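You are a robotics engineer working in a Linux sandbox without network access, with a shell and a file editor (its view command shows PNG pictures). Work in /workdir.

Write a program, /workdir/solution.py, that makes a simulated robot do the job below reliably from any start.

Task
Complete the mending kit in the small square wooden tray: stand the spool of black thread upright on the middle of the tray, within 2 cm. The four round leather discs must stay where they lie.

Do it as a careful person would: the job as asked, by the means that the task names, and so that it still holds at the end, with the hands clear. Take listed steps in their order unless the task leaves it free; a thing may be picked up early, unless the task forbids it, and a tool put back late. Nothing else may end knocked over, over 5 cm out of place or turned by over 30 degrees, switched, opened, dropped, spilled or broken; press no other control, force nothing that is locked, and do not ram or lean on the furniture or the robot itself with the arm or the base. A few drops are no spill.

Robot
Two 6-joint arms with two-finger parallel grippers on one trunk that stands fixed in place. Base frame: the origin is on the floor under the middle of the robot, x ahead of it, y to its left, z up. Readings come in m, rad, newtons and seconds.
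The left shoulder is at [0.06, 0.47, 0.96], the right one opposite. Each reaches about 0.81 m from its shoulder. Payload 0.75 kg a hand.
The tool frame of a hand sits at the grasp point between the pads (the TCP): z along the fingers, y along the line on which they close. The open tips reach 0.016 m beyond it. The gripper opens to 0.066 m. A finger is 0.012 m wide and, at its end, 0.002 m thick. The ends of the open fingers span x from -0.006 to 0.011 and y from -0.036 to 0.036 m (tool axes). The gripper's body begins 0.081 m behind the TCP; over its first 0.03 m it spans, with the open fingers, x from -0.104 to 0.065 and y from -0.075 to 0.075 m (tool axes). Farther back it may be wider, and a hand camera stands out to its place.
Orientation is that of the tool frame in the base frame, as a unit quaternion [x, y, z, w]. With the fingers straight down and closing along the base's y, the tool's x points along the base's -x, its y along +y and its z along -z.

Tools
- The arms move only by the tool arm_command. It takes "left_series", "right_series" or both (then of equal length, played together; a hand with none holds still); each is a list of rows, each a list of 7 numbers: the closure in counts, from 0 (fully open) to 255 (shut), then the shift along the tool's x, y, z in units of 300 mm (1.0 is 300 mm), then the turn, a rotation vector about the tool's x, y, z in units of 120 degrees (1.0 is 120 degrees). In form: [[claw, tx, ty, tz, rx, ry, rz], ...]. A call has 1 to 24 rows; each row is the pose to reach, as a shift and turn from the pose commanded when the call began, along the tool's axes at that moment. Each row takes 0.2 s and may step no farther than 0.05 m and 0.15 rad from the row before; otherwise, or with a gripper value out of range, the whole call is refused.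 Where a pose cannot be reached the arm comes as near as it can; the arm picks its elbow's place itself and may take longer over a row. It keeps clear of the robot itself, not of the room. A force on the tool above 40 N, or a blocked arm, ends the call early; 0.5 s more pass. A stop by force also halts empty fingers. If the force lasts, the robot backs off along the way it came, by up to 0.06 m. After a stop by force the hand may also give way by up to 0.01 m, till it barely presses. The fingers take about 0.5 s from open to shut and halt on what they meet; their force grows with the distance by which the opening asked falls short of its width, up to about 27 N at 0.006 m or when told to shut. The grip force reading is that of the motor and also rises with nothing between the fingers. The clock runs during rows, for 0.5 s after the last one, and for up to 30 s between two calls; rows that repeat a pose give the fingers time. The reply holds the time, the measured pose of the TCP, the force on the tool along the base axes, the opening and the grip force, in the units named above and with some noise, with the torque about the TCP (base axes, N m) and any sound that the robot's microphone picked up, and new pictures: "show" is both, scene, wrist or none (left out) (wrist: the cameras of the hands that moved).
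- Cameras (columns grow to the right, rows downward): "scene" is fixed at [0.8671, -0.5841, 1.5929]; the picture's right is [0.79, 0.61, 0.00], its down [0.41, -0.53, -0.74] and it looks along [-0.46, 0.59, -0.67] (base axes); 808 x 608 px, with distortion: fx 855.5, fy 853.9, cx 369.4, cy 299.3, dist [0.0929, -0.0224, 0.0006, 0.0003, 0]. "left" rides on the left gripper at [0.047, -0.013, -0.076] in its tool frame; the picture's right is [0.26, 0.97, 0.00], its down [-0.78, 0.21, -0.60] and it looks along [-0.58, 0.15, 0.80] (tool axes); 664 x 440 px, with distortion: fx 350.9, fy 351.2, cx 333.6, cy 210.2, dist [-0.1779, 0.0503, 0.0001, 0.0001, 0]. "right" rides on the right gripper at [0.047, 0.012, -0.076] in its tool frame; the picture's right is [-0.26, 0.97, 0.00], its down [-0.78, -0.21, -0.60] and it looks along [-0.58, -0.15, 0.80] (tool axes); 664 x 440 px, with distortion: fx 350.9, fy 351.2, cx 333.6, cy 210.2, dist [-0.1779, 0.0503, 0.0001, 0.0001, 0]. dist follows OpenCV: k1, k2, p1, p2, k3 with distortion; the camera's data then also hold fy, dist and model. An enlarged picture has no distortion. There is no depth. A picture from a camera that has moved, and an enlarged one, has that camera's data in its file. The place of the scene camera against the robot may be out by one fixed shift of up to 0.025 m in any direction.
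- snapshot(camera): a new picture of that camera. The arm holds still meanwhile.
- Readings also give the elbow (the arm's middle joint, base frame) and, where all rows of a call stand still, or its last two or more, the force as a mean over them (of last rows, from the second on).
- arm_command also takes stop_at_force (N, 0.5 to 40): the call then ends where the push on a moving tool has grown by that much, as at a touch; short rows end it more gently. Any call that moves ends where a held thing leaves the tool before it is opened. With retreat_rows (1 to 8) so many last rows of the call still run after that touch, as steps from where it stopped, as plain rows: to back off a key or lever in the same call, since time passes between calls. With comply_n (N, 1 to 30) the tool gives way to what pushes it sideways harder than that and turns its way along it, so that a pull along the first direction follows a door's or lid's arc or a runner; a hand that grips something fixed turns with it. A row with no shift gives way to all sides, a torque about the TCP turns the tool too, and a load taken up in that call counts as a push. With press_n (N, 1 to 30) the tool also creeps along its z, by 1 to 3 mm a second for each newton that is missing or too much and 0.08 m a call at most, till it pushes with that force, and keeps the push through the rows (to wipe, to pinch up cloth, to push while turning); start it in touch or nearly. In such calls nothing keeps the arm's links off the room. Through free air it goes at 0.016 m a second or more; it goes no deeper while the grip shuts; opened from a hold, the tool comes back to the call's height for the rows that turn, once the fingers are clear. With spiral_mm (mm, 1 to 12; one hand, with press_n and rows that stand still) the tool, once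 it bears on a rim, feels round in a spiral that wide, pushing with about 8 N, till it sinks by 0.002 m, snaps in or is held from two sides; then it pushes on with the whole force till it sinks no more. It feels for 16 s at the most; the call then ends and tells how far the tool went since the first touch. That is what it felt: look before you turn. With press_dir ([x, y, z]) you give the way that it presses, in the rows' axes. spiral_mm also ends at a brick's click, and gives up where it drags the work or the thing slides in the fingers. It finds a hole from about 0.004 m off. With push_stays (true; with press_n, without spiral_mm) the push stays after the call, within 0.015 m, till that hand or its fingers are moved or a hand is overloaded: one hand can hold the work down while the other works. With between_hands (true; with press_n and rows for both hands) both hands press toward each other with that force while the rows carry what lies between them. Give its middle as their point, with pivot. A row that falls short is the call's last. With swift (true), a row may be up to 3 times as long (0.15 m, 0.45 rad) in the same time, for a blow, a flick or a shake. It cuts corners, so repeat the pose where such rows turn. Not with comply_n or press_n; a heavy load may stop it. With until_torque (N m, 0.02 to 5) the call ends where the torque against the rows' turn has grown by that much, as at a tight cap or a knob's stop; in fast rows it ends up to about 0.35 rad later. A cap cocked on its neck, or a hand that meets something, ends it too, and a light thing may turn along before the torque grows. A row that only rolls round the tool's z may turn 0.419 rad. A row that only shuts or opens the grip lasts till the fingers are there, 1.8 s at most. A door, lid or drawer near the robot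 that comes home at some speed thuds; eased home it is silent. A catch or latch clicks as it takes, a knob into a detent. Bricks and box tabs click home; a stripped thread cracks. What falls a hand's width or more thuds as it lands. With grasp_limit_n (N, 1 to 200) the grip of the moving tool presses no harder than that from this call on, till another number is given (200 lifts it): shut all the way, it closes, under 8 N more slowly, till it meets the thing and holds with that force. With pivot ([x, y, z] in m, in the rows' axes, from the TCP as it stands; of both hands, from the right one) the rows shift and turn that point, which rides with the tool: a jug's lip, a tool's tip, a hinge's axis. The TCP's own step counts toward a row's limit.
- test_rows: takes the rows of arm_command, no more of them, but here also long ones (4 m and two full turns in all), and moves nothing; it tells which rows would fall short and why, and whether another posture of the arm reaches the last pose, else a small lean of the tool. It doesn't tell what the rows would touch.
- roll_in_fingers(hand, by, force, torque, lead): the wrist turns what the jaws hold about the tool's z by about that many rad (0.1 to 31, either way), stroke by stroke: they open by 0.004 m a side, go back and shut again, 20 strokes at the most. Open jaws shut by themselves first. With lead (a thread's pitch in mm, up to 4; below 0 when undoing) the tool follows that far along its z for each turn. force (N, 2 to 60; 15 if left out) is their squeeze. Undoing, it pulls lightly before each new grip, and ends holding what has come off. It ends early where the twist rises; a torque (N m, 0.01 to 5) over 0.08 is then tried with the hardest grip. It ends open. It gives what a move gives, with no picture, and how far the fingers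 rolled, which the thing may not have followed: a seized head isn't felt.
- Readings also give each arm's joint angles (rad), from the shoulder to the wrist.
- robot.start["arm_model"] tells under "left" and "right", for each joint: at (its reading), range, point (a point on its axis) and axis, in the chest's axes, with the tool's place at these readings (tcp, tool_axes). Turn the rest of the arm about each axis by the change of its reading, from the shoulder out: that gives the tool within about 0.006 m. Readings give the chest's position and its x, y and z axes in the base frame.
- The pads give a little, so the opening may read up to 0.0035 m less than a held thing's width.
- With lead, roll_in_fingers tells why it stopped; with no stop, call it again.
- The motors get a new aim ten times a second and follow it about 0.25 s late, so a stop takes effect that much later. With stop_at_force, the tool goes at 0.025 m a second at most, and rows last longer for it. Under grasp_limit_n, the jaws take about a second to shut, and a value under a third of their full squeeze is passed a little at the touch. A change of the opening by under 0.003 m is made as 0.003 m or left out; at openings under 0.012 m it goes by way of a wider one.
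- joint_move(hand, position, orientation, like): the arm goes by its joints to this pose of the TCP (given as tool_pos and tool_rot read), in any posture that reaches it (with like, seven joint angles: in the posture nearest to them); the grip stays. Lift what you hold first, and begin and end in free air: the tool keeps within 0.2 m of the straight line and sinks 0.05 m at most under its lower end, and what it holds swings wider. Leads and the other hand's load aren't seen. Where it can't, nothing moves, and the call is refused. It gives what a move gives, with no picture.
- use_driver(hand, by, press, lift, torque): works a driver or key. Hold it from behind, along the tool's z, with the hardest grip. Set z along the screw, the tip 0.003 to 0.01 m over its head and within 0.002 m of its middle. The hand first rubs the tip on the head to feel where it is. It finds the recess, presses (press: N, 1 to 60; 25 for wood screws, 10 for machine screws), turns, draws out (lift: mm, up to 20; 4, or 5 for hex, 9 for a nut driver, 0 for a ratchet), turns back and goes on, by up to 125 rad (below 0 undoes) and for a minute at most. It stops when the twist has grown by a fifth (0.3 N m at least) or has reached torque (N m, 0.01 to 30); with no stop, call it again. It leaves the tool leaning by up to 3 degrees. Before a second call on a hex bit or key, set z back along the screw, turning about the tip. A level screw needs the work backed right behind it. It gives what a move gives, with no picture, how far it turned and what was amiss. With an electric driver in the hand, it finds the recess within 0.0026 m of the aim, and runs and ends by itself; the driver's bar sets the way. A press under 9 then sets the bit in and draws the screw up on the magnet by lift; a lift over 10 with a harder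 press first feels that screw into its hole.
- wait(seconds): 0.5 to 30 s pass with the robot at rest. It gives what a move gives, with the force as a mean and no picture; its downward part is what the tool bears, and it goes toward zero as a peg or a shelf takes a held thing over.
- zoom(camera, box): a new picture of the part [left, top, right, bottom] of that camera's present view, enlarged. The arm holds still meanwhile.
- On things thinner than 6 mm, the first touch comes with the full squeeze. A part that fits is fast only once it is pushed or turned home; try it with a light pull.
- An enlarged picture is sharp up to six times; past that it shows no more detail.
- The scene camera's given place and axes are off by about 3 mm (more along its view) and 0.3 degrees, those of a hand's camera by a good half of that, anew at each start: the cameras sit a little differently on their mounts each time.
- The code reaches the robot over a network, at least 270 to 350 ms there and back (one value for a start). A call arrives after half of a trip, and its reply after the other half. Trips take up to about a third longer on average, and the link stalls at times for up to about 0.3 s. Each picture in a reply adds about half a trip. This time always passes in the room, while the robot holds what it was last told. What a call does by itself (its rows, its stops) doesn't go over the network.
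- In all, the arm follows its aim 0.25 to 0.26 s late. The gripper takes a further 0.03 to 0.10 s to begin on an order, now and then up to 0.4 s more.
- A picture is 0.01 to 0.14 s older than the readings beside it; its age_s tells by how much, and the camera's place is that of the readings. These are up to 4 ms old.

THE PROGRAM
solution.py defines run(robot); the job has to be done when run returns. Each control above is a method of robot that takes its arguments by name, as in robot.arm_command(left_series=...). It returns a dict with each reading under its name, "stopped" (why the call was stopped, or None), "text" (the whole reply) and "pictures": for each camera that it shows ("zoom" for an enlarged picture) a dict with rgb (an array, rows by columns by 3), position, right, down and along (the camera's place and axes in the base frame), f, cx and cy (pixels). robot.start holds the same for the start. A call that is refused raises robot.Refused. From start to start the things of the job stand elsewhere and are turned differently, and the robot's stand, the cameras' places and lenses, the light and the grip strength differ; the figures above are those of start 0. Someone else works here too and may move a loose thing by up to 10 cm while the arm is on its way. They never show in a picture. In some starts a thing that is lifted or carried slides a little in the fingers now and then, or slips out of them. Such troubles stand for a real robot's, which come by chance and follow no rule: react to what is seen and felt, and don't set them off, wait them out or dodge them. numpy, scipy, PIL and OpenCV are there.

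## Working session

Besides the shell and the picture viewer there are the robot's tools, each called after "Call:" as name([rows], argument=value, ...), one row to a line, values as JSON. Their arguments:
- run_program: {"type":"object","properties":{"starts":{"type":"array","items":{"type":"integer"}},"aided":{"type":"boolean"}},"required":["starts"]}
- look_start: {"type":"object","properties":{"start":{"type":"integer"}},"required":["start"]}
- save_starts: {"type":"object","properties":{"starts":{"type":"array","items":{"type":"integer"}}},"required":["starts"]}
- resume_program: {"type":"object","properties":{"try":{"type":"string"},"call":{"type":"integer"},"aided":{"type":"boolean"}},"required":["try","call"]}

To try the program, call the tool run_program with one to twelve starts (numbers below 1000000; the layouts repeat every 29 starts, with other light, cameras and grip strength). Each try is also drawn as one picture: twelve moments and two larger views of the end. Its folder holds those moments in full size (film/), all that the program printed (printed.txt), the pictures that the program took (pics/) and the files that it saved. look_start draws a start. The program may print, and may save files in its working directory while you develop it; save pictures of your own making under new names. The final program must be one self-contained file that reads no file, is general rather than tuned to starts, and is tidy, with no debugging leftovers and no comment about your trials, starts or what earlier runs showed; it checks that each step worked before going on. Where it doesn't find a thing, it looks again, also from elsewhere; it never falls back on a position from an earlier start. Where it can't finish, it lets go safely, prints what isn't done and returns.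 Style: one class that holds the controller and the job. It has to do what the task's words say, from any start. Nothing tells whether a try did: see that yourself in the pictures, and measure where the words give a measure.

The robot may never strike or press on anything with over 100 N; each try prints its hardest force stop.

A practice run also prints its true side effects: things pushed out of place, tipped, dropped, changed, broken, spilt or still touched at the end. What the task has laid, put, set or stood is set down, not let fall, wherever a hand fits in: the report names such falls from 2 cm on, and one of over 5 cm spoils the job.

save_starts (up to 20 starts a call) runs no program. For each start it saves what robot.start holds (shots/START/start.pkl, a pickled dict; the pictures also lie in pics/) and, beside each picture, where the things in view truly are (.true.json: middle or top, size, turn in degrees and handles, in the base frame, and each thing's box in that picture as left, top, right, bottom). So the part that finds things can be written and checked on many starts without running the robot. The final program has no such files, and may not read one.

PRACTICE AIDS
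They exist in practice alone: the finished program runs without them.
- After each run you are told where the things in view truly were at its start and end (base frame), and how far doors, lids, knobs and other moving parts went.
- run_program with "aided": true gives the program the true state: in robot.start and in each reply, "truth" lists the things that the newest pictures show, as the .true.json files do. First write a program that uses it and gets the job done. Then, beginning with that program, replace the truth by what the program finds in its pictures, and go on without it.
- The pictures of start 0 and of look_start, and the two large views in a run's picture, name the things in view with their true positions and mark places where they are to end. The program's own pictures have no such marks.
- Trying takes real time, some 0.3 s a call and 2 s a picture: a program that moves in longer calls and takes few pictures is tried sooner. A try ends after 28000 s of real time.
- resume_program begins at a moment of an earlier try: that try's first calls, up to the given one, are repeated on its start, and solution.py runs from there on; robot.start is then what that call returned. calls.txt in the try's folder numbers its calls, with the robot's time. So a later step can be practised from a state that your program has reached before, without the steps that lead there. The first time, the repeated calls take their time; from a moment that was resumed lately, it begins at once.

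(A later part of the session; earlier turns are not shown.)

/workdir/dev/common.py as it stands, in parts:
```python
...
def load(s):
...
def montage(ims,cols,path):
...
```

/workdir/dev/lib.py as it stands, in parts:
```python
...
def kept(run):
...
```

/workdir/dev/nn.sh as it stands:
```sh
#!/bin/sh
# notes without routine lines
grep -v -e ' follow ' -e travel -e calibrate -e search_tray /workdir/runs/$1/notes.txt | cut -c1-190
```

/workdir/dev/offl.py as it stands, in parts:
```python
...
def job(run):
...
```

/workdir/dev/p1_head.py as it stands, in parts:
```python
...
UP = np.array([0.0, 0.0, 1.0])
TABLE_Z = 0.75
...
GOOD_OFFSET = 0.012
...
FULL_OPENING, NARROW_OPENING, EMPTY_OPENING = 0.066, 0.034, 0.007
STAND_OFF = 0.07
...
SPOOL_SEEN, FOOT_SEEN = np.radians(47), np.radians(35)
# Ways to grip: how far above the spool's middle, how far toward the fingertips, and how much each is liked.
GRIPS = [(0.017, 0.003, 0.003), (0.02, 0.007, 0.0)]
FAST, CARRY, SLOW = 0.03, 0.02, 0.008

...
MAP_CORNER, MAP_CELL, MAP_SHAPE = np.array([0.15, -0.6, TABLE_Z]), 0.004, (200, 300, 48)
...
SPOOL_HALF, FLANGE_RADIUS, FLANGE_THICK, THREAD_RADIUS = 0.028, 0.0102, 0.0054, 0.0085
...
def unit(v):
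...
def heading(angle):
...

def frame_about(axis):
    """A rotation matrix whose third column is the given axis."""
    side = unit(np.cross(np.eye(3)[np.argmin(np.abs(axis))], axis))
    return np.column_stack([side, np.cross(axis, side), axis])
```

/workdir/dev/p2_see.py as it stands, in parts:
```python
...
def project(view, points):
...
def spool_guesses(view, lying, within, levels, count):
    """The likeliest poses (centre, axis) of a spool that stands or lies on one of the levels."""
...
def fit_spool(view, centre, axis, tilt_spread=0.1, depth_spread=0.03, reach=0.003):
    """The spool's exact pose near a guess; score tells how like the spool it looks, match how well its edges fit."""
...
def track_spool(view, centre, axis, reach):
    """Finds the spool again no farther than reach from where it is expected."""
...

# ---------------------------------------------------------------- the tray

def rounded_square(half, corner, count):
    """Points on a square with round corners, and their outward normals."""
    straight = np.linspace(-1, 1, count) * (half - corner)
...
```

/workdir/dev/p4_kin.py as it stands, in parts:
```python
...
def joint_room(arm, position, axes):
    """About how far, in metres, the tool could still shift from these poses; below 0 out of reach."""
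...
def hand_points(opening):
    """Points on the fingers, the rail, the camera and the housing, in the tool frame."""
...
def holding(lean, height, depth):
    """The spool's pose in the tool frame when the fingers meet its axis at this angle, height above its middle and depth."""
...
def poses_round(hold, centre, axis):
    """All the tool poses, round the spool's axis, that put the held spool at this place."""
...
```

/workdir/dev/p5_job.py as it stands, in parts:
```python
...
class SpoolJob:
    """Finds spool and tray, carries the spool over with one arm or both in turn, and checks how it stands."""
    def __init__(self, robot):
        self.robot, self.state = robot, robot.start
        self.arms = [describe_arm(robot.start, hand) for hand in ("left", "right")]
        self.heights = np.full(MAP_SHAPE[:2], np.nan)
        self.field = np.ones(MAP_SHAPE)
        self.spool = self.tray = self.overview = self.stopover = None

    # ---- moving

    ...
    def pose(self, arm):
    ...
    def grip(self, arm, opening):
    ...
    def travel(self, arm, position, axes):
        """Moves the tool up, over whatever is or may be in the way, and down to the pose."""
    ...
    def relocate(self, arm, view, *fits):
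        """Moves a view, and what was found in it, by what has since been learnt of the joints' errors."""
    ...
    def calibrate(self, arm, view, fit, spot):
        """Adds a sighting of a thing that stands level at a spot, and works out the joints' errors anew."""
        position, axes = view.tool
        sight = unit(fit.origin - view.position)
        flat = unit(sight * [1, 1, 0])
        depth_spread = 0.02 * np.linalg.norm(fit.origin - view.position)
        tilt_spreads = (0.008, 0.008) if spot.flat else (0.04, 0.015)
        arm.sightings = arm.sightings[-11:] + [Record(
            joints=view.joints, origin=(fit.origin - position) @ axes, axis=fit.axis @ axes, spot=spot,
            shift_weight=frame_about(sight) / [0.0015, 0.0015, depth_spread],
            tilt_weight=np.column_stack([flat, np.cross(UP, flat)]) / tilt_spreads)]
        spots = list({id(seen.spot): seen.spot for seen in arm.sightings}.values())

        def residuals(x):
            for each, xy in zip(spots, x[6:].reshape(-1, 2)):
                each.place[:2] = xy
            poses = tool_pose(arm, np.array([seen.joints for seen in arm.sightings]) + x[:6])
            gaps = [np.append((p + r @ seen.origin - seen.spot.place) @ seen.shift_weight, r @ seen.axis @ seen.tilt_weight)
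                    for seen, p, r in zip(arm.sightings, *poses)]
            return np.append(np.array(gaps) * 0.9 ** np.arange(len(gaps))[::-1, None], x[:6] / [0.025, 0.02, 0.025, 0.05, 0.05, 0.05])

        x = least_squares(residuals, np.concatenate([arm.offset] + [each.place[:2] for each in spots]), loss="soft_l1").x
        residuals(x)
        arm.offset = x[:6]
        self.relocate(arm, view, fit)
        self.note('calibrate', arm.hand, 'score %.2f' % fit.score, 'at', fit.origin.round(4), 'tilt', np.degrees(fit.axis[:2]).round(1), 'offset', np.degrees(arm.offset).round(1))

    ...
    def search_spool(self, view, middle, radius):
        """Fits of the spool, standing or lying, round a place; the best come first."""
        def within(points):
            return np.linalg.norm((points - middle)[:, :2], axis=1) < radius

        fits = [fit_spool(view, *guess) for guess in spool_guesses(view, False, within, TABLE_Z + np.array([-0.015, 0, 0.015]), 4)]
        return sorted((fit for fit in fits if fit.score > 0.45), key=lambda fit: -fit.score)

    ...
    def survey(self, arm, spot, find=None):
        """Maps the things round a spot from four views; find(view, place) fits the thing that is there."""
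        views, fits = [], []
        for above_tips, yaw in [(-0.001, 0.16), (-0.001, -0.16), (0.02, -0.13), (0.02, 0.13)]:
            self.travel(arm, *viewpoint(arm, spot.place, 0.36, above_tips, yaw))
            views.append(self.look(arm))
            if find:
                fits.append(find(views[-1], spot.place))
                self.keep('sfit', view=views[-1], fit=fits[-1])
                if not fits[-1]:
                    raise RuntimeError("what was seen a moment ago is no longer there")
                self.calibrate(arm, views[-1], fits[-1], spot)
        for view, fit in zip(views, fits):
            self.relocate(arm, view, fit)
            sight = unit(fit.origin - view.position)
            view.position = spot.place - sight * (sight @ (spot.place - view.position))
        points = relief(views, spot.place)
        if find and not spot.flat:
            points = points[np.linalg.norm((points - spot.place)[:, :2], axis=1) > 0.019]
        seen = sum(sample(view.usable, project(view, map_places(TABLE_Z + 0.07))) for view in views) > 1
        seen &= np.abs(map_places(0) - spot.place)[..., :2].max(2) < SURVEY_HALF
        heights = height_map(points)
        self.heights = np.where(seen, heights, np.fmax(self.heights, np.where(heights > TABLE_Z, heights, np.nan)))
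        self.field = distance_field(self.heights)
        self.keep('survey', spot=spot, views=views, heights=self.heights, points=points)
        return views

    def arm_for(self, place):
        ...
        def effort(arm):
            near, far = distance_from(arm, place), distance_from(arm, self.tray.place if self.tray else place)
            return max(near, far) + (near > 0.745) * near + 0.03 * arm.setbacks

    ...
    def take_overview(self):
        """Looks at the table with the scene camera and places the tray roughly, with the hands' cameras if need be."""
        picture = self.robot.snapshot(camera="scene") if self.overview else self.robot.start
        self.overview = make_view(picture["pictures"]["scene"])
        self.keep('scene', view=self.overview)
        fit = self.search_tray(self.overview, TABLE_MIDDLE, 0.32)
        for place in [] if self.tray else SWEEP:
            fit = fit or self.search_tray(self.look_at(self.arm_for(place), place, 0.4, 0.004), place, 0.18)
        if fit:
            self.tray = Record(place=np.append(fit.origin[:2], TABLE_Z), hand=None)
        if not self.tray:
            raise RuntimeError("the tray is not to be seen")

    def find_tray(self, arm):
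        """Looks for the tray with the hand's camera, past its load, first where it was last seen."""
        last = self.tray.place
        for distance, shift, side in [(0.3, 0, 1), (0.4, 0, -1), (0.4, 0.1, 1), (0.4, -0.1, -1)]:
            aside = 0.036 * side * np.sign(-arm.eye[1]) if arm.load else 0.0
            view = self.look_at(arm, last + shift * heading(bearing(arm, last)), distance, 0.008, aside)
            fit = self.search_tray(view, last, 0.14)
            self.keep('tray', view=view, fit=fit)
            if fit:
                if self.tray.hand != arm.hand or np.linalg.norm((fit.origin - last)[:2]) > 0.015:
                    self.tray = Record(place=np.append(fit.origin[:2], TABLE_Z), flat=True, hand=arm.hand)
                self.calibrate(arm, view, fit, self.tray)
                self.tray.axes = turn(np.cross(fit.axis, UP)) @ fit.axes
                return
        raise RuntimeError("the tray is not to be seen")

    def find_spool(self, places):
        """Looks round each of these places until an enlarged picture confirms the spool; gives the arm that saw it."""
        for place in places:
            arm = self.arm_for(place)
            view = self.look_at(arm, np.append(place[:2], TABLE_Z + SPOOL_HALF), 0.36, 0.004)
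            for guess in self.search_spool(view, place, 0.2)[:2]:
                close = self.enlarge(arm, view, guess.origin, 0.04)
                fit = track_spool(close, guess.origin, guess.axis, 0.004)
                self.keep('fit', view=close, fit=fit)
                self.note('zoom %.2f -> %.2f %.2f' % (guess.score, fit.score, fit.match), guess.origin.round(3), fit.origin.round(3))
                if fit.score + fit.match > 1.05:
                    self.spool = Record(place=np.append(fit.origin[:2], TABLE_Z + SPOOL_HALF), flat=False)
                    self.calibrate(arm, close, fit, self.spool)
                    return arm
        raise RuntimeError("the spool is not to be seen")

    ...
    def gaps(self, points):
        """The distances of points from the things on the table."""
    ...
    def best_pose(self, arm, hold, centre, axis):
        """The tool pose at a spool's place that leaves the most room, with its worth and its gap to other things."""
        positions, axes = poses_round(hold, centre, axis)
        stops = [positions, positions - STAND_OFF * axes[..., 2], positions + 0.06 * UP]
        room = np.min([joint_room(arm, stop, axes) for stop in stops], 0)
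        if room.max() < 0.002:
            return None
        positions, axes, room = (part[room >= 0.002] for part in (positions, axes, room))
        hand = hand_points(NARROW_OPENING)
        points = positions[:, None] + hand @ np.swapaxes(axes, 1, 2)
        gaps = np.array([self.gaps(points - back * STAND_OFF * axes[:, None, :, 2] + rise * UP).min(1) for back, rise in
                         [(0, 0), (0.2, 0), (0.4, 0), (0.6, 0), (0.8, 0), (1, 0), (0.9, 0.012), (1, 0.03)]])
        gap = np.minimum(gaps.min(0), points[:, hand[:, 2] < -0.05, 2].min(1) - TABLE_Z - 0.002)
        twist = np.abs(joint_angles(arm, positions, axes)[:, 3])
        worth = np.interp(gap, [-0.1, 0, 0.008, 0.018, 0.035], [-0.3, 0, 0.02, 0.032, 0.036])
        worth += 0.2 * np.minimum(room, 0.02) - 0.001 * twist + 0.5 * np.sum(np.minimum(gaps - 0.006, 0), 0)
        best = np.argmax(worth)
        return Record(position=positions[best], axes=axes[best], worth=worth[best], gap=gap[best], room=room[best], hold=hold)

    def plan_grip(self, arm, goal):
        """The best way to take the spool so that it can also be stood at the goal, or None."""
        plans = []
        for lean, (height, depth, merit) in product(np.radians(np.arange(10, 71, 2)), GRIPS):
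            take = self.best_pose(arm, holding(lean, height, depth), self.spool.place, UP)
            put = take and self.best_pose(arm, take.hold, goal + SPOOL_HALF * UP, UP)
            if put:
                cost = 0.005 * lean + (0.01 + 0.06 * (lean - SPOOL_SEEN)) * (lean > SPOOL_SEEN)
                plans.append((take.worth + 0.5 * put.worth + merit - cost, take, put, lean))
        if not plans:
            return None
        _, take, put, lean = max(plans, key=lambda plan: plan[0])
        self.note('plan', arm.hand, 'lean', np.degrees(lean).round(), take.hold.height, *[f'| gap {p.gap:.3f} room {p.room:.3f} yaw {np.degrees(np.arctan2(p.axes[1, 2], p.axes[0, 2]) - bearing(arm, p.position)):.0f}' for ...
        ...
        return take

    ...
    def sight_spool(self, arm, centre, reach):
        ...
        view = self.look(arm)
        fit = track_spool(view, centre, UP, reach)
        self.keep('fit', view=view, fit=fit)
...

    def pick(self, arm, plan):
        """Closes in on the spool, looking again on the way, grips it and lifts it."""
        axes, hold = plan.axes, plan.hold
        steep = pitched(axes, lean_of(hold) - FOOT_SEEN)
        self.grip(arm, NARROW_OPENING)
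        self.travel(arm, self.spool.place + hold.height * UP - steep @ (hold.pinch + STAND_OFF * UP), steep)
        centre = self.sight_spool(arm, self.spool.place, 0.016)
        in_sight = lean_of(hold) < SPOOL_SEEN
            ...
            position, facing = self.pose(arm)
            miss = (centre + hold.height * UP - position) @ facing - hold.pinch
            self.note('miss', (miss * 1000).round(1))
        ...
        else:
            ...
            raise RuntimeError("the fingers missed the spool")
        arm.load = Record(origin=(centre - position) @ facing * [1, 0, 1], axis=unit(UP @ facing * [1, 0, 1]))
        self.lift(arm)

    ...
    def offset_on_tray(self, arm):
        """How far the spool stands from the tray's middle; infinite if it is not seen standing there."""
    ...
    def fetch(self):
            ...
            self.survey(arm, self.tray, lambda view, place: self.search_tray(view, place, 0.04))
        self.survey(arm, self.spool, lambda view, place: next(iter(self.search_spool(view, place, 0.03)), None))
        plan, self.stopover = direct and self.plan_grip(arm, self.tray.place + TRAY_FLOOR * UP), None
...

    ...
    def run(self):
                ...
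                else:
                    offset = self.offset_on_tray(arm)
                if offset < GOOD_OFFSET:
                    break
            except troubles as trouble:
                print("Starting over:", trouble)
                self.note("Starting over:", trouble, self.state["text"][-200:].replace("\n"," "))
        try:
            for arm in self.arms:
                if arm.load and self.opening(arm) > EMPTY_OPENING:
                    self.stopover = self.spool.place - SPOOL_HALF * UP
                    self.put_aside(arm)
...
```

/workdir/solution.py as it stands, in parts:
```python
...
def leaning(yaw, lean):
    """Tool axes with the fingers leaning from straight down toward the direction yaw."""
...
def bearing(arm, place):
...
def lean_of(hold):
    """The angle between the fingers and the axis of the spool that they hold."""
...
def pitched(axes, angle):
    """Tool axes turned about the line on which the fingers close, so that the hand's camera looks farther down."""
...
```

View /workdir/runs/020_start8133/film.png

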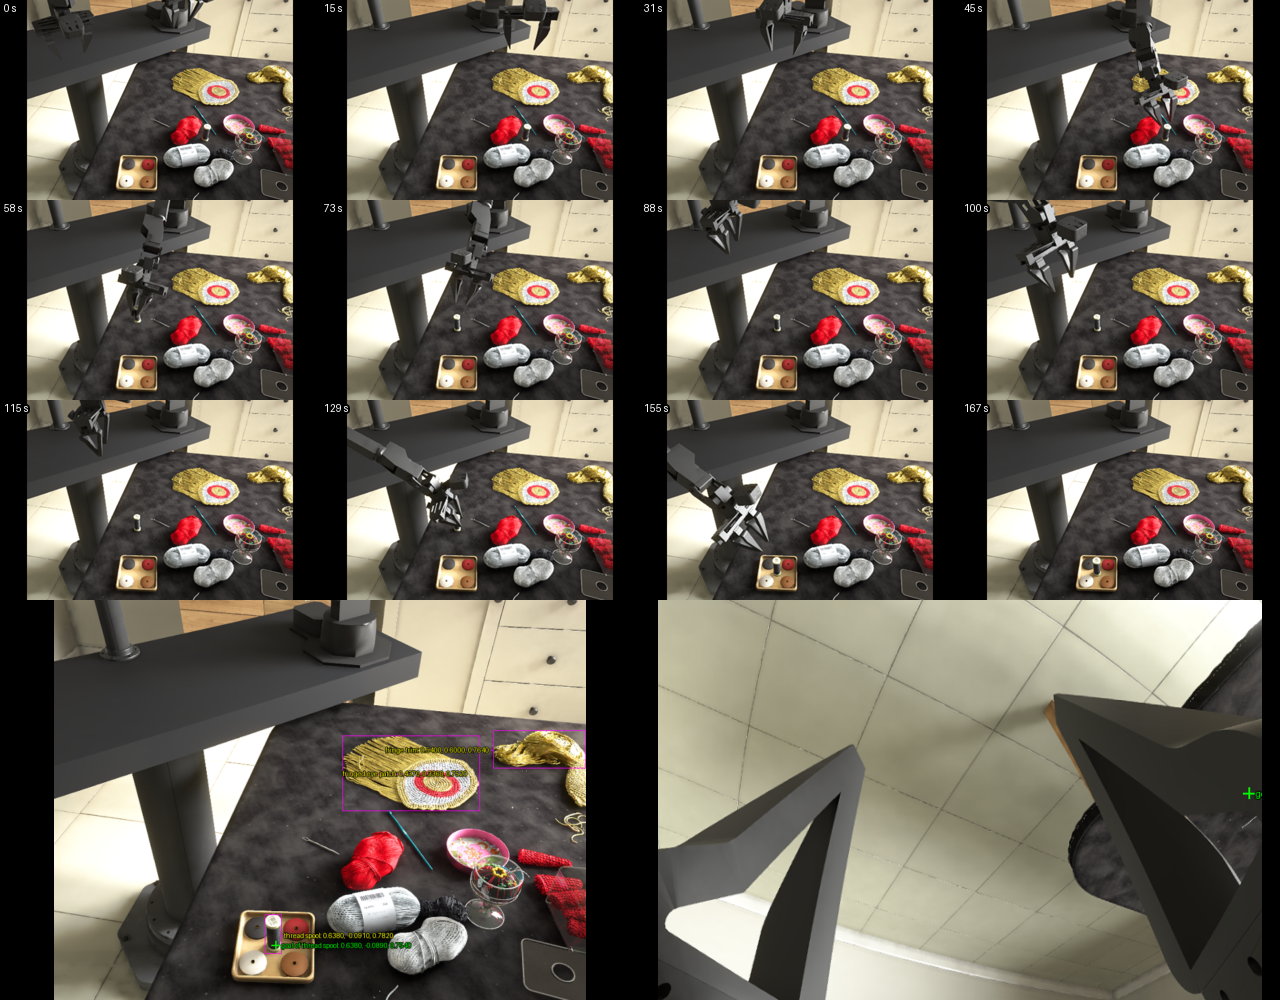

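```bash
cd /workdir/dev; cat offl.py | head -20; cat > t_lie.py <<'E'
from offl import *
J,L=job('020_start8133')
J.field=np.ones(MAP_SHAPE)
def ok(arm,hold,place,axis):
    p=J.best_pose(arm,hold,place,axis)
    return p
import time
def best(arm,hold,centre,axis):
    positions, axes = poses_round(hold, centre, axis)
    stops = [positions, positions - STAND_OFF * axes[..., 2], positions + 0.06 * UP]
    room = np.min([joint_room(arm, stop, axes) for stop in stops], 0)
    hand = hand_points(NARROW_OPENING)
    points = positions[:, None] + hand @ np.swapaxes(axes, 1, 2)
    g=(room>.002)&(points[:, hand[:, 2] < -0.05, 2].min(1) - TABLE_Z>.012)&(points[:,:,2].min(1)-TABLE_Z>-.000)
    return g.any()
leans=[l for l in range(-60,91,5)]
holds={l:holding(np.radians(l),.015,.011) for l in leans}
stop=np.array([.52,0,TABLE_Z+SPOOL_HALF])
puts={(a.hand,l):best(a,holds[l],stop,UP) for a in J.arms for l in leans}
print('put at stopover',[l for l in leans if puts['right',l]])
for x in (.45,.55,.65):
  for y in (0,-.1,-.2):
    s=''
    for d in range(0,180,10):
        c=set()
        for a in J.arms:
            for l in leans:
                if puts[a.hand,l] and any(best(a,holds[l],np.array([x,y,TABLE_Z+FLANGE_RADIUS]),e*heading(np.radians(d))) for e in (1,-1)): c.add(l>0)
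        s+={0:'.',1:'+',2:'-',3:'#'}[(True in c)+2*(False in c)]
    print(x,y,s)
E
time python t_lie.py
```

```text
from lib import *
import lib,time
from clut import layout
from clear import dist
class Fake:
    def __init__(s,st): s.start=st
def job(run):
    L=pickle.load(open(glob.glob(f'/workdir/runs/{run}')[0]+'/log.pkl','rb'))
    SpoolJob.note=lambda s,*a: setattr(s,'last',' '.join(str(x) for x in a)); SpoolJob.keep=lambda s,*a,**k: None
    return SpoolJob(Fake(L[0][2])),L
def true_gaps(s,plan,spool,opening=None):
    R,t,sp,tr,_=layout(s); hand=hand_points(opening or NARROW_OPENING)
    P=np.concatenate([hand-b*UP for b in np.linspace(0,.07,15)])@plan.axes.T+plan.position-spool+np.r_[sp,.778]
    P[:,:2]=(P[:,:2]-t)@R
    return [round(v.min()*1000) for v in dist(P)]
def remap(d):
    views=[fat(v) for v in d['views']]; pts=relief(views,d['spot'].place)
    pts=pts[np.linalg.norm((pts-d['spot'].place)[:,:2],axis=1)>.019]
    return height_map(pts)
if __name__=='__main__':
put at stopover [-50, -45, -40, -35, -30, -25, -20, 20, 25, 30, 35, 40, 45, 50, 55, 60, 65, 70]
0.45 0 ##################
0.45 -0.1 ####+#############
0.45 -0.2 ###+##############
0.55 0 ##################
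0.55 -0.1 ####+########+####
0.55 -0.2 ###+##############
0.65 0 ..................
0.65 -0.1 ########.........#
0.65 -0.2 ##########....####
real	0m13.418s
user	0m13.395s
sys	0m0.140s
```

```bash
cd /workdir/dev; mkdir -p old/v020; cp p*.py devtail.py old/v020/; cp ../solution.py old/v020/solution.py
python - <<'E'
import re
def sub(f,pairs):
    s=open(f).read()
    for a,b in pairs:
        assert s.count(a)==1,(f,a,s.count(a))
        s=s.replace(a,b)
    open(f,'w').write(s)
sub('p1_head.py',[('''# Ways to grip: how far above the spool's middle, how far toward the fingertips, and how much each is liked.
GRIPS = [(0.017, 0.003, 0.003), (0.02, 0.007, 0.0)]
''','''# Ways to grip: the angle between fingers and spool, then how far above the spool's middle,
# how far toward the fingertips and how much this is liked.
STANDING_GRIPS = list(product(np.radians(np.arange(10, 71, 2)), [(0.017, 0.003, 0.003), (0.02, 0.007, 0.0)]))
LYING_GRIPS = list(product(np.radians(np.r_[-55:-34:5, 45:71:5]), [(0.015, 0.01, 0.008), (0.015, 0.012, 0.0)]))
''')])
sub('p2_see.py',[('''

# ---------------------------------------------------------------- the tray
''','''

def at_rest(fit):
    """The spot of a fitted spool, which either stands or lies on the table."""
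    if abs(fit.axis[2]) > 0.7:
        return Record(place=on_table(fit.origin, SPOOL_HALF), axis=UP, lying=False, tilt_spreads=(0.04, 0.015))
    return Record(place=on_table(fit.origin, FLANGE_RADIUS), axis=level(fit.axis), lying=True, tilt_spreads=np.inf)


# ---------------------------------------------------------------- the tray
''')])
s=open('p2_see.py').read()
s=s.replace('level(fit.axis)','levelled(fit.axis)')
open('p2_see.py','w').write(s)
sub('p1_head.py',[('''def frame_about(axis):''','''def levelled(direction):
    return unit(direction * [1, 1, 0])


def on_table(place, height=0.0):
    return np.append(place[:2], TABLE_Z + height)


def frame_about(axis):''')])
sub('p5_job.py',[
('''        self.spool = self.tray = self.overview = self.stopover = None
''','''        self.spool = self.tray = self.overview = self.stopover = None
        self.may_lie = False
'''),
('''a thing that stands level at a spot''','''a thing that rests at a spot'''),
('''        flat = unit(sight * [1, 1, 0])
''','''        flat = levelled(sight)
'''),
('''        tilt_spreads = (0.008, 0.008) if spot.flat else (0.04, 0.015)
''',''),
('/ tilt_spreads)]','/ spot.tilt_spreads)]'),
('''        self.relocate(arm, view, fit)
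        self.note('calibrate\'''','''        self.relocate(arm, view, fit)
        if spot is self.spool and spot.lying:
            spot.axis = levelled(fit.axis)
        self.note('calibrate\''''),
('''        fits = [fit_spool(view, *guess) for guess in spool_guesses(view, False, within, TABLE_Z + np.array([-0.015, 0, 0.015]), 4)]
''','''        levels = TABLE_Z + np.array([-0.015, 0, 0.015])
        fits = [fit_spool(view, *guess) for lying in {False, self.may_lie}
                for guess in spool_guesses(view, lying, within, levels, 4)]
'''),
('''        if find and not spot.flat:
            points = points[np.linalg.norm((points - spot.place)[:, :2], axis=1) > 0.019]
''','''        if spot is self.spool:
            along = np.clip((points - spot.place) @ spot.axis, -SPOOL_HALF, SPOOL_HALF)
            points = points[np.linalg.norm((points - spot.place - np.outer(along, spot.axis))[:, :2], axis=1) > 0.019]
'''),
('0.03 * arm.setbacks','0.15 * arm.setbacks'),
('Record(place=np.append(fit.origin[:2], TABLE_Z), hand=None)','Record(place=on_table(fit.origin), hand=None)'),
('Record(place=np.append(fit.origin[:2], TABLE_Z), flat=True, hand=arm.hand)','Record(place=on_table(fit.origin), hand=arm.hand, tilt_spreads=0.008)'),
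('np.append(place[:2], TABLE_Z + SPOOL_HALF), 0.36','on_table(place, SPOOL_HALF), 0.36'),
('Record(place=np.append(fit.origin[:2], TABLE_Z + SPOOL_HALF), flat=False)','at_rest(fit)'),
('''        gap = np.minimum(gaps.min(0), points[:, hand[:, 2] < -0.05, 2].min(1) - TABLE_Z - 0.002)
''','''        above = points[..., 2] - TABLE_Z
        gap = np.min([gaps.min(0), above[:, hand[:, 2] < -0.05].min(1) - 0.002, 3 * above.min(1) + 0.003], 0)
'''),
('room=room[best], hold=hold)','room=room[best], hold=hold, axis=axis)'),
('''        plans = []
        for lean, (height, depth, merit) in product(np.radians(np.arange(10, 71, 2)), GRIPS):
            take = self.best_pose(arm, holding(lean, height, depth), self.spool.place, UP)
''','''        plans, spool = [], self.spool
        ways = product(LYING_GRIPS, (spool.axis, -spool.axis)) if spool.lying else product(STANDING_GRIPS, [UP])
        for (lean, (height, depth, merit)), axis in ways:
            take = self.best_pose(arm, holding(lean, height, depth), spool.place, axis)
'''),
('cost = 0.005 * lean +','cost = 0.005 * abs(lean) +'),
('track_spool(view, centre, UP, reach)','track_spool(view, centre, self.spool.axis, reach)'),
('''        axes, hold = plan.axes, plan.hold
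        steep = pitched(axes, lean_of(hold) - FOOT_SEEN)
        self.grip(arm, NARROW_OPENING)
        self.travel(arm, self.spool.place + hold.height * UP - steep @ (hold.pinch + STAND_OFF * UP), steep)
''','''        axes, hold = plan.axes, plan.hold
        steep, height = (axes, 0.0) if self.spool.lying else (pitched(axes, lean_of(hold) - FOOT_SEEN), hold.height)
        self.grip(arm, NARROW_OPENING)
        self.travel(arm, self.spool.place + height * UP - steep @ (hold.pinch + STAND_OFF * UP), steep)
'''),
('miss = (centre + hold.height * UP - position)','miss = (centre + hold.height * plan.axis - position)'),
('axis=unit(UP @ facing * [1, 0, 1]))','axis=unit(plan.axis @ facing * [1, 0, 1]))'),
('self.search_spool(view, place, 0.03)','self.search_spool(view, place, 0.03 + 0.02 * self.spool.lying)'),
('''                    offset = self.offset_on_tray(arm)
                if offset < GOOD_OFFSET:
                    break
            except troubles as trouble:
''','''                    offset = self.offset_on_tray(arm)
                    self.may_lie = True
                if offset < GOOD_OFFSET:
                    break
            except troubles as trouble:
                self.may_lie = True
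'''),
('self.stopover = self.spool.place - SPOOL_HALF * UP','self.stopover = on_table(self.spool.place)'),
])
E
cat > devtail.py <<'E'


import pickle, time, copy, traceback
FAULT='@FAULT@'
np.set_printoptions(precision=4,suppress=True,linewidth=220)
class Logged:
    def __init__(s,r): s.r=r; s.start=r.start; s.Refused=r.Refused; s.log=[('start',{},r.start)]; s.n=0
    def __getattr__(s,n):
        def f(**k):
            s.n+=1; x=getattr(s.r,n)(**k); s.log.append((n,k,x)); return x
        return f
def _slim(x):
    if isinstance(x,Record):
        return Record(**{k:(v.clip(0,255).astype(np.uint8) if k=='rgb' else _slim(v)) for k,v in vars(x).items() if k!='pale'})
    if isinstance(x,list): return [_slim(v) for v in x]
    return copy.deepcopy(x)
def run(robot):
    R=Logged(robot); out=open('notes.txt','w'); kept=[]
    def note(self,*a): print(R.n,'%.1f'%self.state['clock'],*a,file=out,flush=True)
    def keep(self,name,**k): kept.append((name,R.n,{a:_slim(b) for a,b in k.items()}))
    SpoolJob.note=note; SpoolJob.keep=keep
    rng=np.random.default_rng(int(abs(robot.start['left_tool_pos'][0])*1e6)); done=[]
    pick,hover,set_down=SpoolJob.pick,SpoolJob.hover,SpoolJob.set_down
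    def drop_hover(self,arm,foot):
        if not done:
            done.append(1); p,ax=self.pose(arm); goal=np.array([rng.uniform(.46,.53),np.clip(p[1],-.1,.1)+rng.uniform(-.04,.04),.85])
            self.travel(arm,goal,leaning(bearing(arm,goal),np.radians(rng.uniform(10,20)))); self.grip(arm,.04); self.grip(arm,0); self.note('PRACTICE DROP',goal)
        return hover(self,arm,foot)
    def wrong_tray(self,arm,foot):
        if not done and self.stopover is None:
            done.append(1); d=heading(np.array(rng.uniform(1.6,4.7)))*rng.uniform(.025,.09); self.tray.place=self.tray.place+d; foot=foot+d; arm.sightings=[s for s in arm.sightings if s.spot is not self.tray]; self.note('PRACTICE TRAY',d)
        return hover(self,arm,foot)
    def wrong_spool(self,arm,plan):
        if not done:
            done.append(1); d=-heading(np.array(bearing(arm,self.spool.place)+rng.uniform(-1.2,1.2)))*rng.uniform(.025,.07); self.spool.place=self.spool.place+d; arm.sightings=[s for s in arm.sightings if s.spot is not self.spool]; self.note('PRACTICE SPOOL',d)
        return pick(self,arm,plan)
    def wrong_foot(self,arm,foot,axes):
        if not done and foot[2]>TABLE_Z+.001:
            done.append(1); foot=foot+self.tray.axes[:,rng.integers(2)]*[1,1,0]*.016*rng.choice([-1,1]); self.note('PRACTICE FOOT')
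        return set_down(self,arm,foot,axes)
    if FAULT=='drop': SpoolJob.hover=drop_hover
    if FAULT=='tray': SpoolJob.hover=wrong_tray
    if FAULT=='spool': SpoolJob.pick=wrong_spool
    if FAULT=='foot': SpoolJob.set_down=wrong_foot
    try: SpoolJob(R).run()
    except Exception: print(traceback.format_exc()[-400:]); print(traceback.format_exc(),file=out,flush=True)
    finally:
        pickle.dump(R.log,open('log.pkl','wb')); pickle.dump(kept,open('kept.pkl','wb'))
E
cat > build.sh <<'E'
cd /workdir/dev; cat p[0-9]_*.py devtail.py | sed "s/@FAULT@/$1/" > ../solution.py; python -c "compile(open('/workdir/solution.py').read(),'s','exec')"
E
sh build.sh drop; grep -n "\.flat" p*.py
```

```text
p2_see.py:214:    keep = np.flatnonzero(within(ends))
```

Call:
run_program(starts=[0,4,8,9], aided=true)

```text
start 0: the program ran to its end; ended at 212 s after 106 calls; force stops 0; side effects: spool black tipped; picture: runs/021_start0/film.png
truly, at the start (base frame, m): thread spool middle [0.605, -0.057, 0.778], turned 150.0 degrees; wooden tray top [0.422, 0.036, 0.754], turned -137.0 degrees; leather disc middle [0.424, 0.074, 0.756], turned -137.0 degrees; leather disc middle [0.384, 0.037, 0.756], turned -137.0 degrees; wooden tray middle [0.422, 0.036, 0.756], turned -137.0 degrees; leather disc middle [0.46, 0.035, 0.756], turned -137.0 degrees; leather disc middle [0.421, -0.002, 0.756], turned -137.0 degrees; wool needle middle [0.533, 0.088, 0.751], turned 113.0 degrees; banded yarn skein middle [0.507, -0.075, 0.774]; yarn skein middle [0.574, 0.005, 0.77]
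truly, at the end (base frame, m): thread spool middle [0.424, 0.033, 0.782], turned -60.0 degrees; wooden tray top [0.422, 0.036, 0.754], turned -137.0 degrees; yarn end middle [0.445, -0.18, 0.751]
Starting over: the spool slipped out of the fingers
Done: the spool stands 3 mm from the middle of the tray.

start 4: the program ran to its end; ended at 747 s after 391 calls; force stops 0; side effects: spool black tipped; spool black was dropped, not set down; thread spool was let fall 6 cm into its place; picture: runs/021_start4/film.png
truly, at the start (base frame, m): thread spool middle [0.68, -0.114, 0.778], turned -92.0 degrees; wooden tray top [0.466, -0.094, 0.754], turned 42.0 degrees; leather disc middle [0.464, -0.132, 0.756], turned 42.0 degrees; leather disc middle [0.428, -0.092, 0.756], turned 42.0 degrees; yarn end middle [0.516, -0.25, 0.751]; wooden tray middle [0.466, -0.094, 0.756], turned 42.0 degrees; leather disc middle [0.504, -0.096, 0.756], turned 42.0 degrees; leather disc middle [0.468, -0.056, 0.756], turned 42.0 degrees; banded yarn skein middle [0.578, -0.146, 0.774]; part-used yarn skein middle [0.606, -0.222, 0.769]; sewing needle middle [0.695, -0.22, 0.842], turned 175.0 degrees; sewing needle middle [0.707, -0.235, 0.845], turned 175.0 degrees; steel pin middle [0.721, -0.235, 0.845], turned 175.0 degrees; steel pin middle [0.725, -0.235, 0.845], turned 175.0 degrees; yarn tangle middle [0.67, -0.192, 0.762]; thread end middle [0.731, -0.222, 0.835]
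truly, at the end (base frame, m): thread spool middle [0.49, -0.09, 0.765], turned -49.0 degrees; wooden tray top [0.466, -0.094, 0.754], turned 42.0 degrees; yarn end middle [0.516, -0.25, 0.751]
Starting over: the spool slipped out of the fingers
Starting over: the spool is not to be seen
Starting over: what was seen a moment ago is no longer there
Starting over: what was seen a moment ago is no longer there
Starting over: what was seen a moment ago is no longer there
Starting over: what was seen a moment ago is no longer there
Starting over: what was seen a moment ago is no longer there
Starting over: what was seen a moment ago is no longer there
Not done: the spool does not stand on the middle of the tray.

start 8: the program ran to its end; ended at 699 s after 350 calls; force stops 0; side effects: thread spool was let fall 4 cm into its place; picture: runs/021_start8/film.png
truly, at the start (base frame, m): thread spool middle [0.64, -0.112, 0.778], turned -145.0 degrees; wooden tray top [0.42, -0.014, 0.754], turned 81.0 degrees; yarn end middle [0.481, -0.215, 0.751]; leather disc middle [0.398, 0.017, 0.756], turned 81.0 degrees; leather disc middle [0.389, -0.037, 0.756], turned 81.0 degrees; leather disc middle [0.442, -0.045, 0.756], turned 81.0 degrees; banded yarn skein middle [0.542, -0.111, 0.774]; wooden tray middle [0.42, -0.014, 0.756], turned 81.0 degrees; part-used yarn skein middle [0.571, -0.187, 0.769]; leather disc middle [0.451, 0.008, 0.756], turned 81.0 degrees; sewing needle middle [0.66, -0.185, 0.842], turned 175.0 degrees; sewing needle middle [0.671, -0.2, 0.845], turned 175.0 degrees; yarn tangle middle [0.635, -0.157, 0.762]; wool needle middle [0.569, 0.053, 0.751], turned 113.0 degrees; pincushion middle [0.685, -0.186, 0.816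], turned 175.0 degrees; thread end middle [0.695, -0.187, 0.835]
truly, at the end (base frame, m): thread spool middle [0.47, -0.095, 0.78], turned -93.0 degrees; wooden tray top [0.42, -0.014, 0.754], turned 81.0 degrees; yarn end middle [0.481, -0.215, 0.751]
Starting over: the spool slipped out of the fingers
Starting over: what was seen a moment ago is no longer there
Starting over: the spool is not to be seen
Starting over: what was seen a moment ago is no longer there
Starting over: the spool is not to be seen
Starting over: the spool is not to be seen
Starting over: the spool is not to be seen
Starting over: the spool is not to be seen
Not done: the spool does not stand on the middle of the tray.

start 9: the program ran to its end; ended at 590 s after 317 calls; force stops 0; side effects: spool black tipped; thread spool was let fall 4 cm into its place; picture: runs/021_start9/film.png
truly, at the start (base frame, m): thread spool middle [0.576, -0.216, 0.778], turned -126.0 degrees; wooden tray top [0.469, 0.069, 0.754], turned -88.0 degrees; leather disc middle [0.441, 0.095, 0.756], turned -88.0 degrees; leather disc middle [0.443, 0.041, 0.756], turned -88.0 degrees; wooden tray middle [0.469, 0.069, 0.756], turned -88.0 degrees; leather disc middle [0.495, 0.097, 0.756], turned -88.0 degrees; leather disc middle [0.497, 0.043, 0.756], turned -88.0 degrees; sewing needle middle [0.633, -0.216, 0.845], turned 130.0 degrees; yarn end middle [0.488, -0.092, 0.751]; sewing needle middle [0.635, -0.197, 0.842], turned 130.0 degrees; steel pin middle [0.643, -0.226, 0.845], turned 130.0 degrees; steel pin middle [0.646, -0.229, 0.845], turned 130.0 degrees; steel pin middle [0.649, -0.224, 0.842], turned 130.0 degrees; part-used yarn skein middle [0.572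, -0.136, 0.769]; steel pin middle [0.651, -0.23, 0.84], turned 130.0 degrees; thread end middle [0.659, -0.224, 0.835]
truly, at the end (base frame, m): thread spool middle [0.483, -0.095, 0.76], turned -42.0 degrees; wooden tray top [0.469, 0.069, 0.754], turned -88.0 degrees; satin band middle [0.572, -0.471, 0.77], its own corners [[0.561, -0.415, 0.789], [0.557, -0.508, 0.789], [0.587, -0.517, 0.75], [0.58, -0.429, 0.789]], 26% lying open; satin band middle [0.602, -0.452, 0.77], its own corners [[0.587, -0.409, 0.75], [0.589, -0.488, 0.789], [0.621, -0.493, 0.789], [0.618, -0.417, 0.789]], 29% lying open; masked display head middle [0.716, -0.562, 0.91], turned -90.0 degrees
Starting over: the spool slipped out of the fingers
Starting over: the spool is not to be seen
Starting over: the spool is not to be seen
Starting over: what was seen a moment ago is no longer there
Starting over: the spool is not to be seen
Starting over: the spool is not to be seen
Starting over: the spool is no longer where it was seen
Starting over: what was seen a moment ago is no longer there
Not done: the spool does not stand on the middle of the tray.
```

```bash
cd /workdir/dev; sh nn.sh 021_start0 | tail -18; for s in 4 8 9; do echo == $s; sh nn.sh 021_start$s | sed -n '/PRACTICE/,$p' | cut -c1-120 | head -14; done
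```

```text
35 66.6 Starting over: the spool slipped out of the fingers t_elbow: [0.174, -0.215, 1.0849] right joints allow a turn about the tool's z of: [1.396, -4.538] chest position: [0.0001, 0.0001,
44 88.7 zoom 0.70 -> 0.76 0.67 [0.5   0.018 0.758] [0.503 0.016 0.752]
62 114.6 plan left lean -55.0 0.015 | gap -0.002 room 0.006 yaw -57 | gap 0.012 room 0.022 yaw -77
70 125.9 free spot [ 0.358 -0.132  0.75 ] 0.04664761515876241
70 125.9 plan left lean -55.0 0.015 | gap -0.002 room 0.006 yaw -57 | gap 0.008 room 0.022 yaw -42
73 135.0 sight 0.65 0.84 [0.95 0.8 ] [2.9 0.9 3.4]
75 138.2 sight 0.62 0.85 [0.95 0.82] [ 0.  -0.  -0.5]
76 141.0 miss [-0.9 -1.6  3.7]
77 142.9 grip 0.018 26.3
77 142.9 lift [0.    0.025 0.06 ]
81 155.8 load worth 0.54 match 0.61 [-8.3 -0.9 22.4] [ 47.1   3.1 -32.4] was [-8.8 -0.  24.3] [ 47.1   0.  -32.7] 0.018
81 155.8 hover tray 0.36 [0.5 0.8 2.8]
93 180.6 load worth 0.56 match 0.64 [-7.6  0.6 24.3] [ 49.1   0.4 -29.5] was [-8.3 -0.9 22.4] [ 47.1   3.1 -32.4] 0.0149
93 180.6 hover tray 0.34 [ -2.6  -8.5 -11.4]
95 184.0 load worth 0.56 match 0.60 [-8.   0.7 25. ] [ 50.4   0.3 -27.3] was [-7.6  0.6 24.3] [ 49.1   0.4 -29.5] 0.0149
97 188.5 foot 0.005 [ 2.3 -2.2  0.1]
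99 192.4 released [ 0.4 -0.   0.2]
104 205.0 final tray 0.63 spool 0.69 0.71 [ 1.9 -2.8 32. ] 1.1
== 4
34 63.4 PRACTICE DROP [ 0.4924 -0.0798  0.85  ]
35 68.2 Starting over: the spool slipped out of the fingers ight_elbow: [0.293, -0.3362, 1.1057] right joints allow a tu
44 88.1 zoom 0.54 -> 0.32 0.21 [ 0.483 -0.096  0.782] [ 0.482 -0.095  0.786]
45 88.1 zoom 0.51 -> 0.31 0.11 [ 0.45  -0.125  0.749] [ 0.453 -0.123  0.738]
50 96.6 zoom 0.46 -> 0.21 0.29 [ 0.677 -0.038  0.74 ] [ 0.685 -0.034  0.732]
51 96.6 zoom 0.46 -> 0.31 0.34 [ 0.722 -0.169  0.779] [ 0.711 -0.169  0.79 ]
56 109.1 zoom 0.47 -> 0.37 0.27 [ 0.691 -0.061  0.79 ] [ 0.694 -0.066  0.786]
57 109.1 zoom 0.47 -> 0.38 0.31 [ 0.705 -0.091  0.768] [ 0.696 -0.08   0.781]
62 121.1 zoom 0.53 -> 0.33 0.26 [ 0.484 -0.096  0.776] [ 0.486 -0.095  0.775]
63 121.1 zoom 0.51 -> 0.27 0.15 [ 0.448 -0.125  0.757] [ 0.445 -0.125  0.756]
66 126.4 zoom 0.70 -> 0.41 0.42 [ 0.486 -0.078  0.757] [ 0.489 -0.077  0.748]
67 126.4 zoom 0.55 -> 0.46 0.39 [ 0.483 -0.074  0.753] [ 0.489 -0.076  0.747]
70 132.7 zoom 0.46 -> 0.46 0.41 [ 0.563 -0.156  0.756] [ 0.571 -0.152  0.75 ]
75 140.7 zoom 0.46 -> 0.37 0.31 [0.558 0.298 0.721] [0.556 0.299 0.721]
== 8
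34 60.3 PRACTICE DROP [ 0.4814 -0.0806  0.85  ]
35 65.1 Starting over: the spool slipped out of the fingers t_elbow: [0.2753, -0.2849, 1.074] right joints allow a turn 
44 86.5 zoom 0.49 -> 0.28 0.25 [ 0.646 -0.065  0.778] [ 0.649 -0.062  0.775]
45 86.5 zoom 0.46 -> 0.24 0.23 [ 0.663 -0.047  0.755] [ 0.659 -0.047  0.762]
48 91.0 zoom 0.52 -> 0.26 0.25 [ 0.669 -0.047  0.745] [ 0.661 -0.049  0.76 ]
49 91.0 zoom 0.51 -> 0.29 0.30 [ 0.639 -0.014  0.755] [ 0.644 -0.009  0.744]
54 103.4 zoom 0.48 -> 0.39 0.27 [ 0.746 -0.084  0.759] [ 0.743 -0.08   0.764]
59 114.2 zoom 0.61 -> 0.35 0.18 [ 0.447 -0.001  0.774] [ 0.444 -0.003  0.777]
60 114.2 zoom 0.55 -> 0.30 0.22 [ 0.425 -0.059  0.785] [ 0.423 -0.06   0.792]
65 125.1 zoom 0.60 -> 0.37 0.34 [ 0.477 -0.066  0.809] [ 0.474 -0.06   0.815]
74 141.4 zoom 0.57 -> 0.54 0.60 [0.599 0.334 0.712] [0.595 0.334 0.716]
86 162.8 Starting over: what was seen a moment ago is no longer there t_elbow: [0.0421, -0.4699, 1.2652] left joints all
96 183.3 zoom 0.53 -> 0.28 0.26 [ 0.67  -0.048  0.743] [ 0.663 -0.049  0.757]
97 183.3 zoom 0.49 -> 0.24 0.31 [ 0.64  -0.013  0.752] [ 0.65  -0.005  0.738]
== 9
34 61.5 PRACTICE DROP [ 0.5144 -0.1228  0.85  ]
35 65.1 Starting over: the spool slipped out of the fingers elbow: [0.2341, -0.2451, 1.073] right joints allow a turn ab
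44 84.0 zoom 0.47 -> 0.32 0.32 [ 0.727 -0.191  0.765] [ 0.722 -0.192  0.77 ]
47 88.2 zoom 0.52 -> 0.22 0.30 [ 0.75  -0.156  0.752] [ 0.749 -0.155  0.752]
48 88.2 zoom 0.47 -> 0.27 0.29 [ 0.707 -0.101  0.795] [ 0.701 -0.102  0.807]
57 110.2 zoom 0.52 -> 0.40 0.26 [0.432 0.027 0.799] [0.432 0.028 0.799]
62 120.3 zoom 0.60 -> 0.38 0.32 [0.418 0.054 0.783] [0.416 0.056 0.789]
63 120.3 zoom 0.58 -> 0.45 0.57 [ 0.479 -0.102  0.754] [ 0.479 -0.099  0.76 ]
68 130.0 zoom 0.48 -> 0.04 0.43 [ 0.631 -0.318  0.741] [ 0.62  -0.319  0.753]
69 130.0 zoom 0.46 -> 0.00 0.42 [ 0.565 -0.314  0.758] [ 0.547 -0.315  0.776]
78 146.4 zoom 0.48 -> 0.35 0.34 [ 0.736 -0.157  0.726] [ 0.742 -0.157  0.721]
79 146.4 zoom 0.46 -> 0.00 0.43 [ 0.576 -0.319  0.724] [ 0.576 -0.32   0.731]
83 156.5 Starting over: the spool is not to be seen t_elbow: [0.04, -0.4701, 1.2649] left joints allow a turn about the 
89 168.6 zoom 0.49 -> 0.31 0.43 [ 0.715 -0.202  0.747] [ 0.718 -0.2    0.747]
```

```bash
cd /workdir/dev; python - <<'E'
from lib import *
from PIL import Image
import glob
ims=[]
for s in (0,4,8,9):
    K=kept(f'021_start{s}')
    v=[d['view'] for n,i,d in K if n=='scene'][1]
    L=pickle.load(open(f'../runs/021_start{s}/log.pkl','rb'))
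    i=[i for n,i,d in K if n=='scene'][1]
    t=[t for t in L[i][2]['truth'] if t['name']=='thread spool']; print(t)
    c=project(v,np.array(t[0]['centre'])) if t else (400,400)
    ims.append(cv2.resize(cv2.getRectSubPix(v.rgb.clip(0,255).astype(np.uint8),(130,130),tuple(map(float,c))),(390,390),interpolation=cv2.INTER_CUBIC))
montage(ims,4,'m.png')
E
```

```text
[{'name': 'thread spool', 'centre': [0.503, 0.001, 0.76], 'size': [0.02, 0.02, 0.056], 'yaw': 149.0, 'tilt': 90, 'foot_top_z': [0.746, 0.775]}]
[{'name': 'thread spool', 'centre': [0.49, -0.09, 0.765], 'size': [0.02, 0.02, 0.056], 'yaw': -49.0, 'tilt': 90, 'foot_top_z': [0.751, 0.779]}]
[{'name': 'thread spool', 'centre': [0.47, -0.095, 0.78], 'size': [0.02, 0.02, 0.056], 'yaw': -93.0, 'tilt': 13, 'foot_top_z': [0.75, 0.809]}]
[{'name': 'thread spool', 'centre': [0.483, -0.095, 0.76], 'size': [0.02, 0.02, 0.056], 'yaw': -42.0, 'tilt': 90, 'foot_top_z': [0.747, 0.773]}]
```

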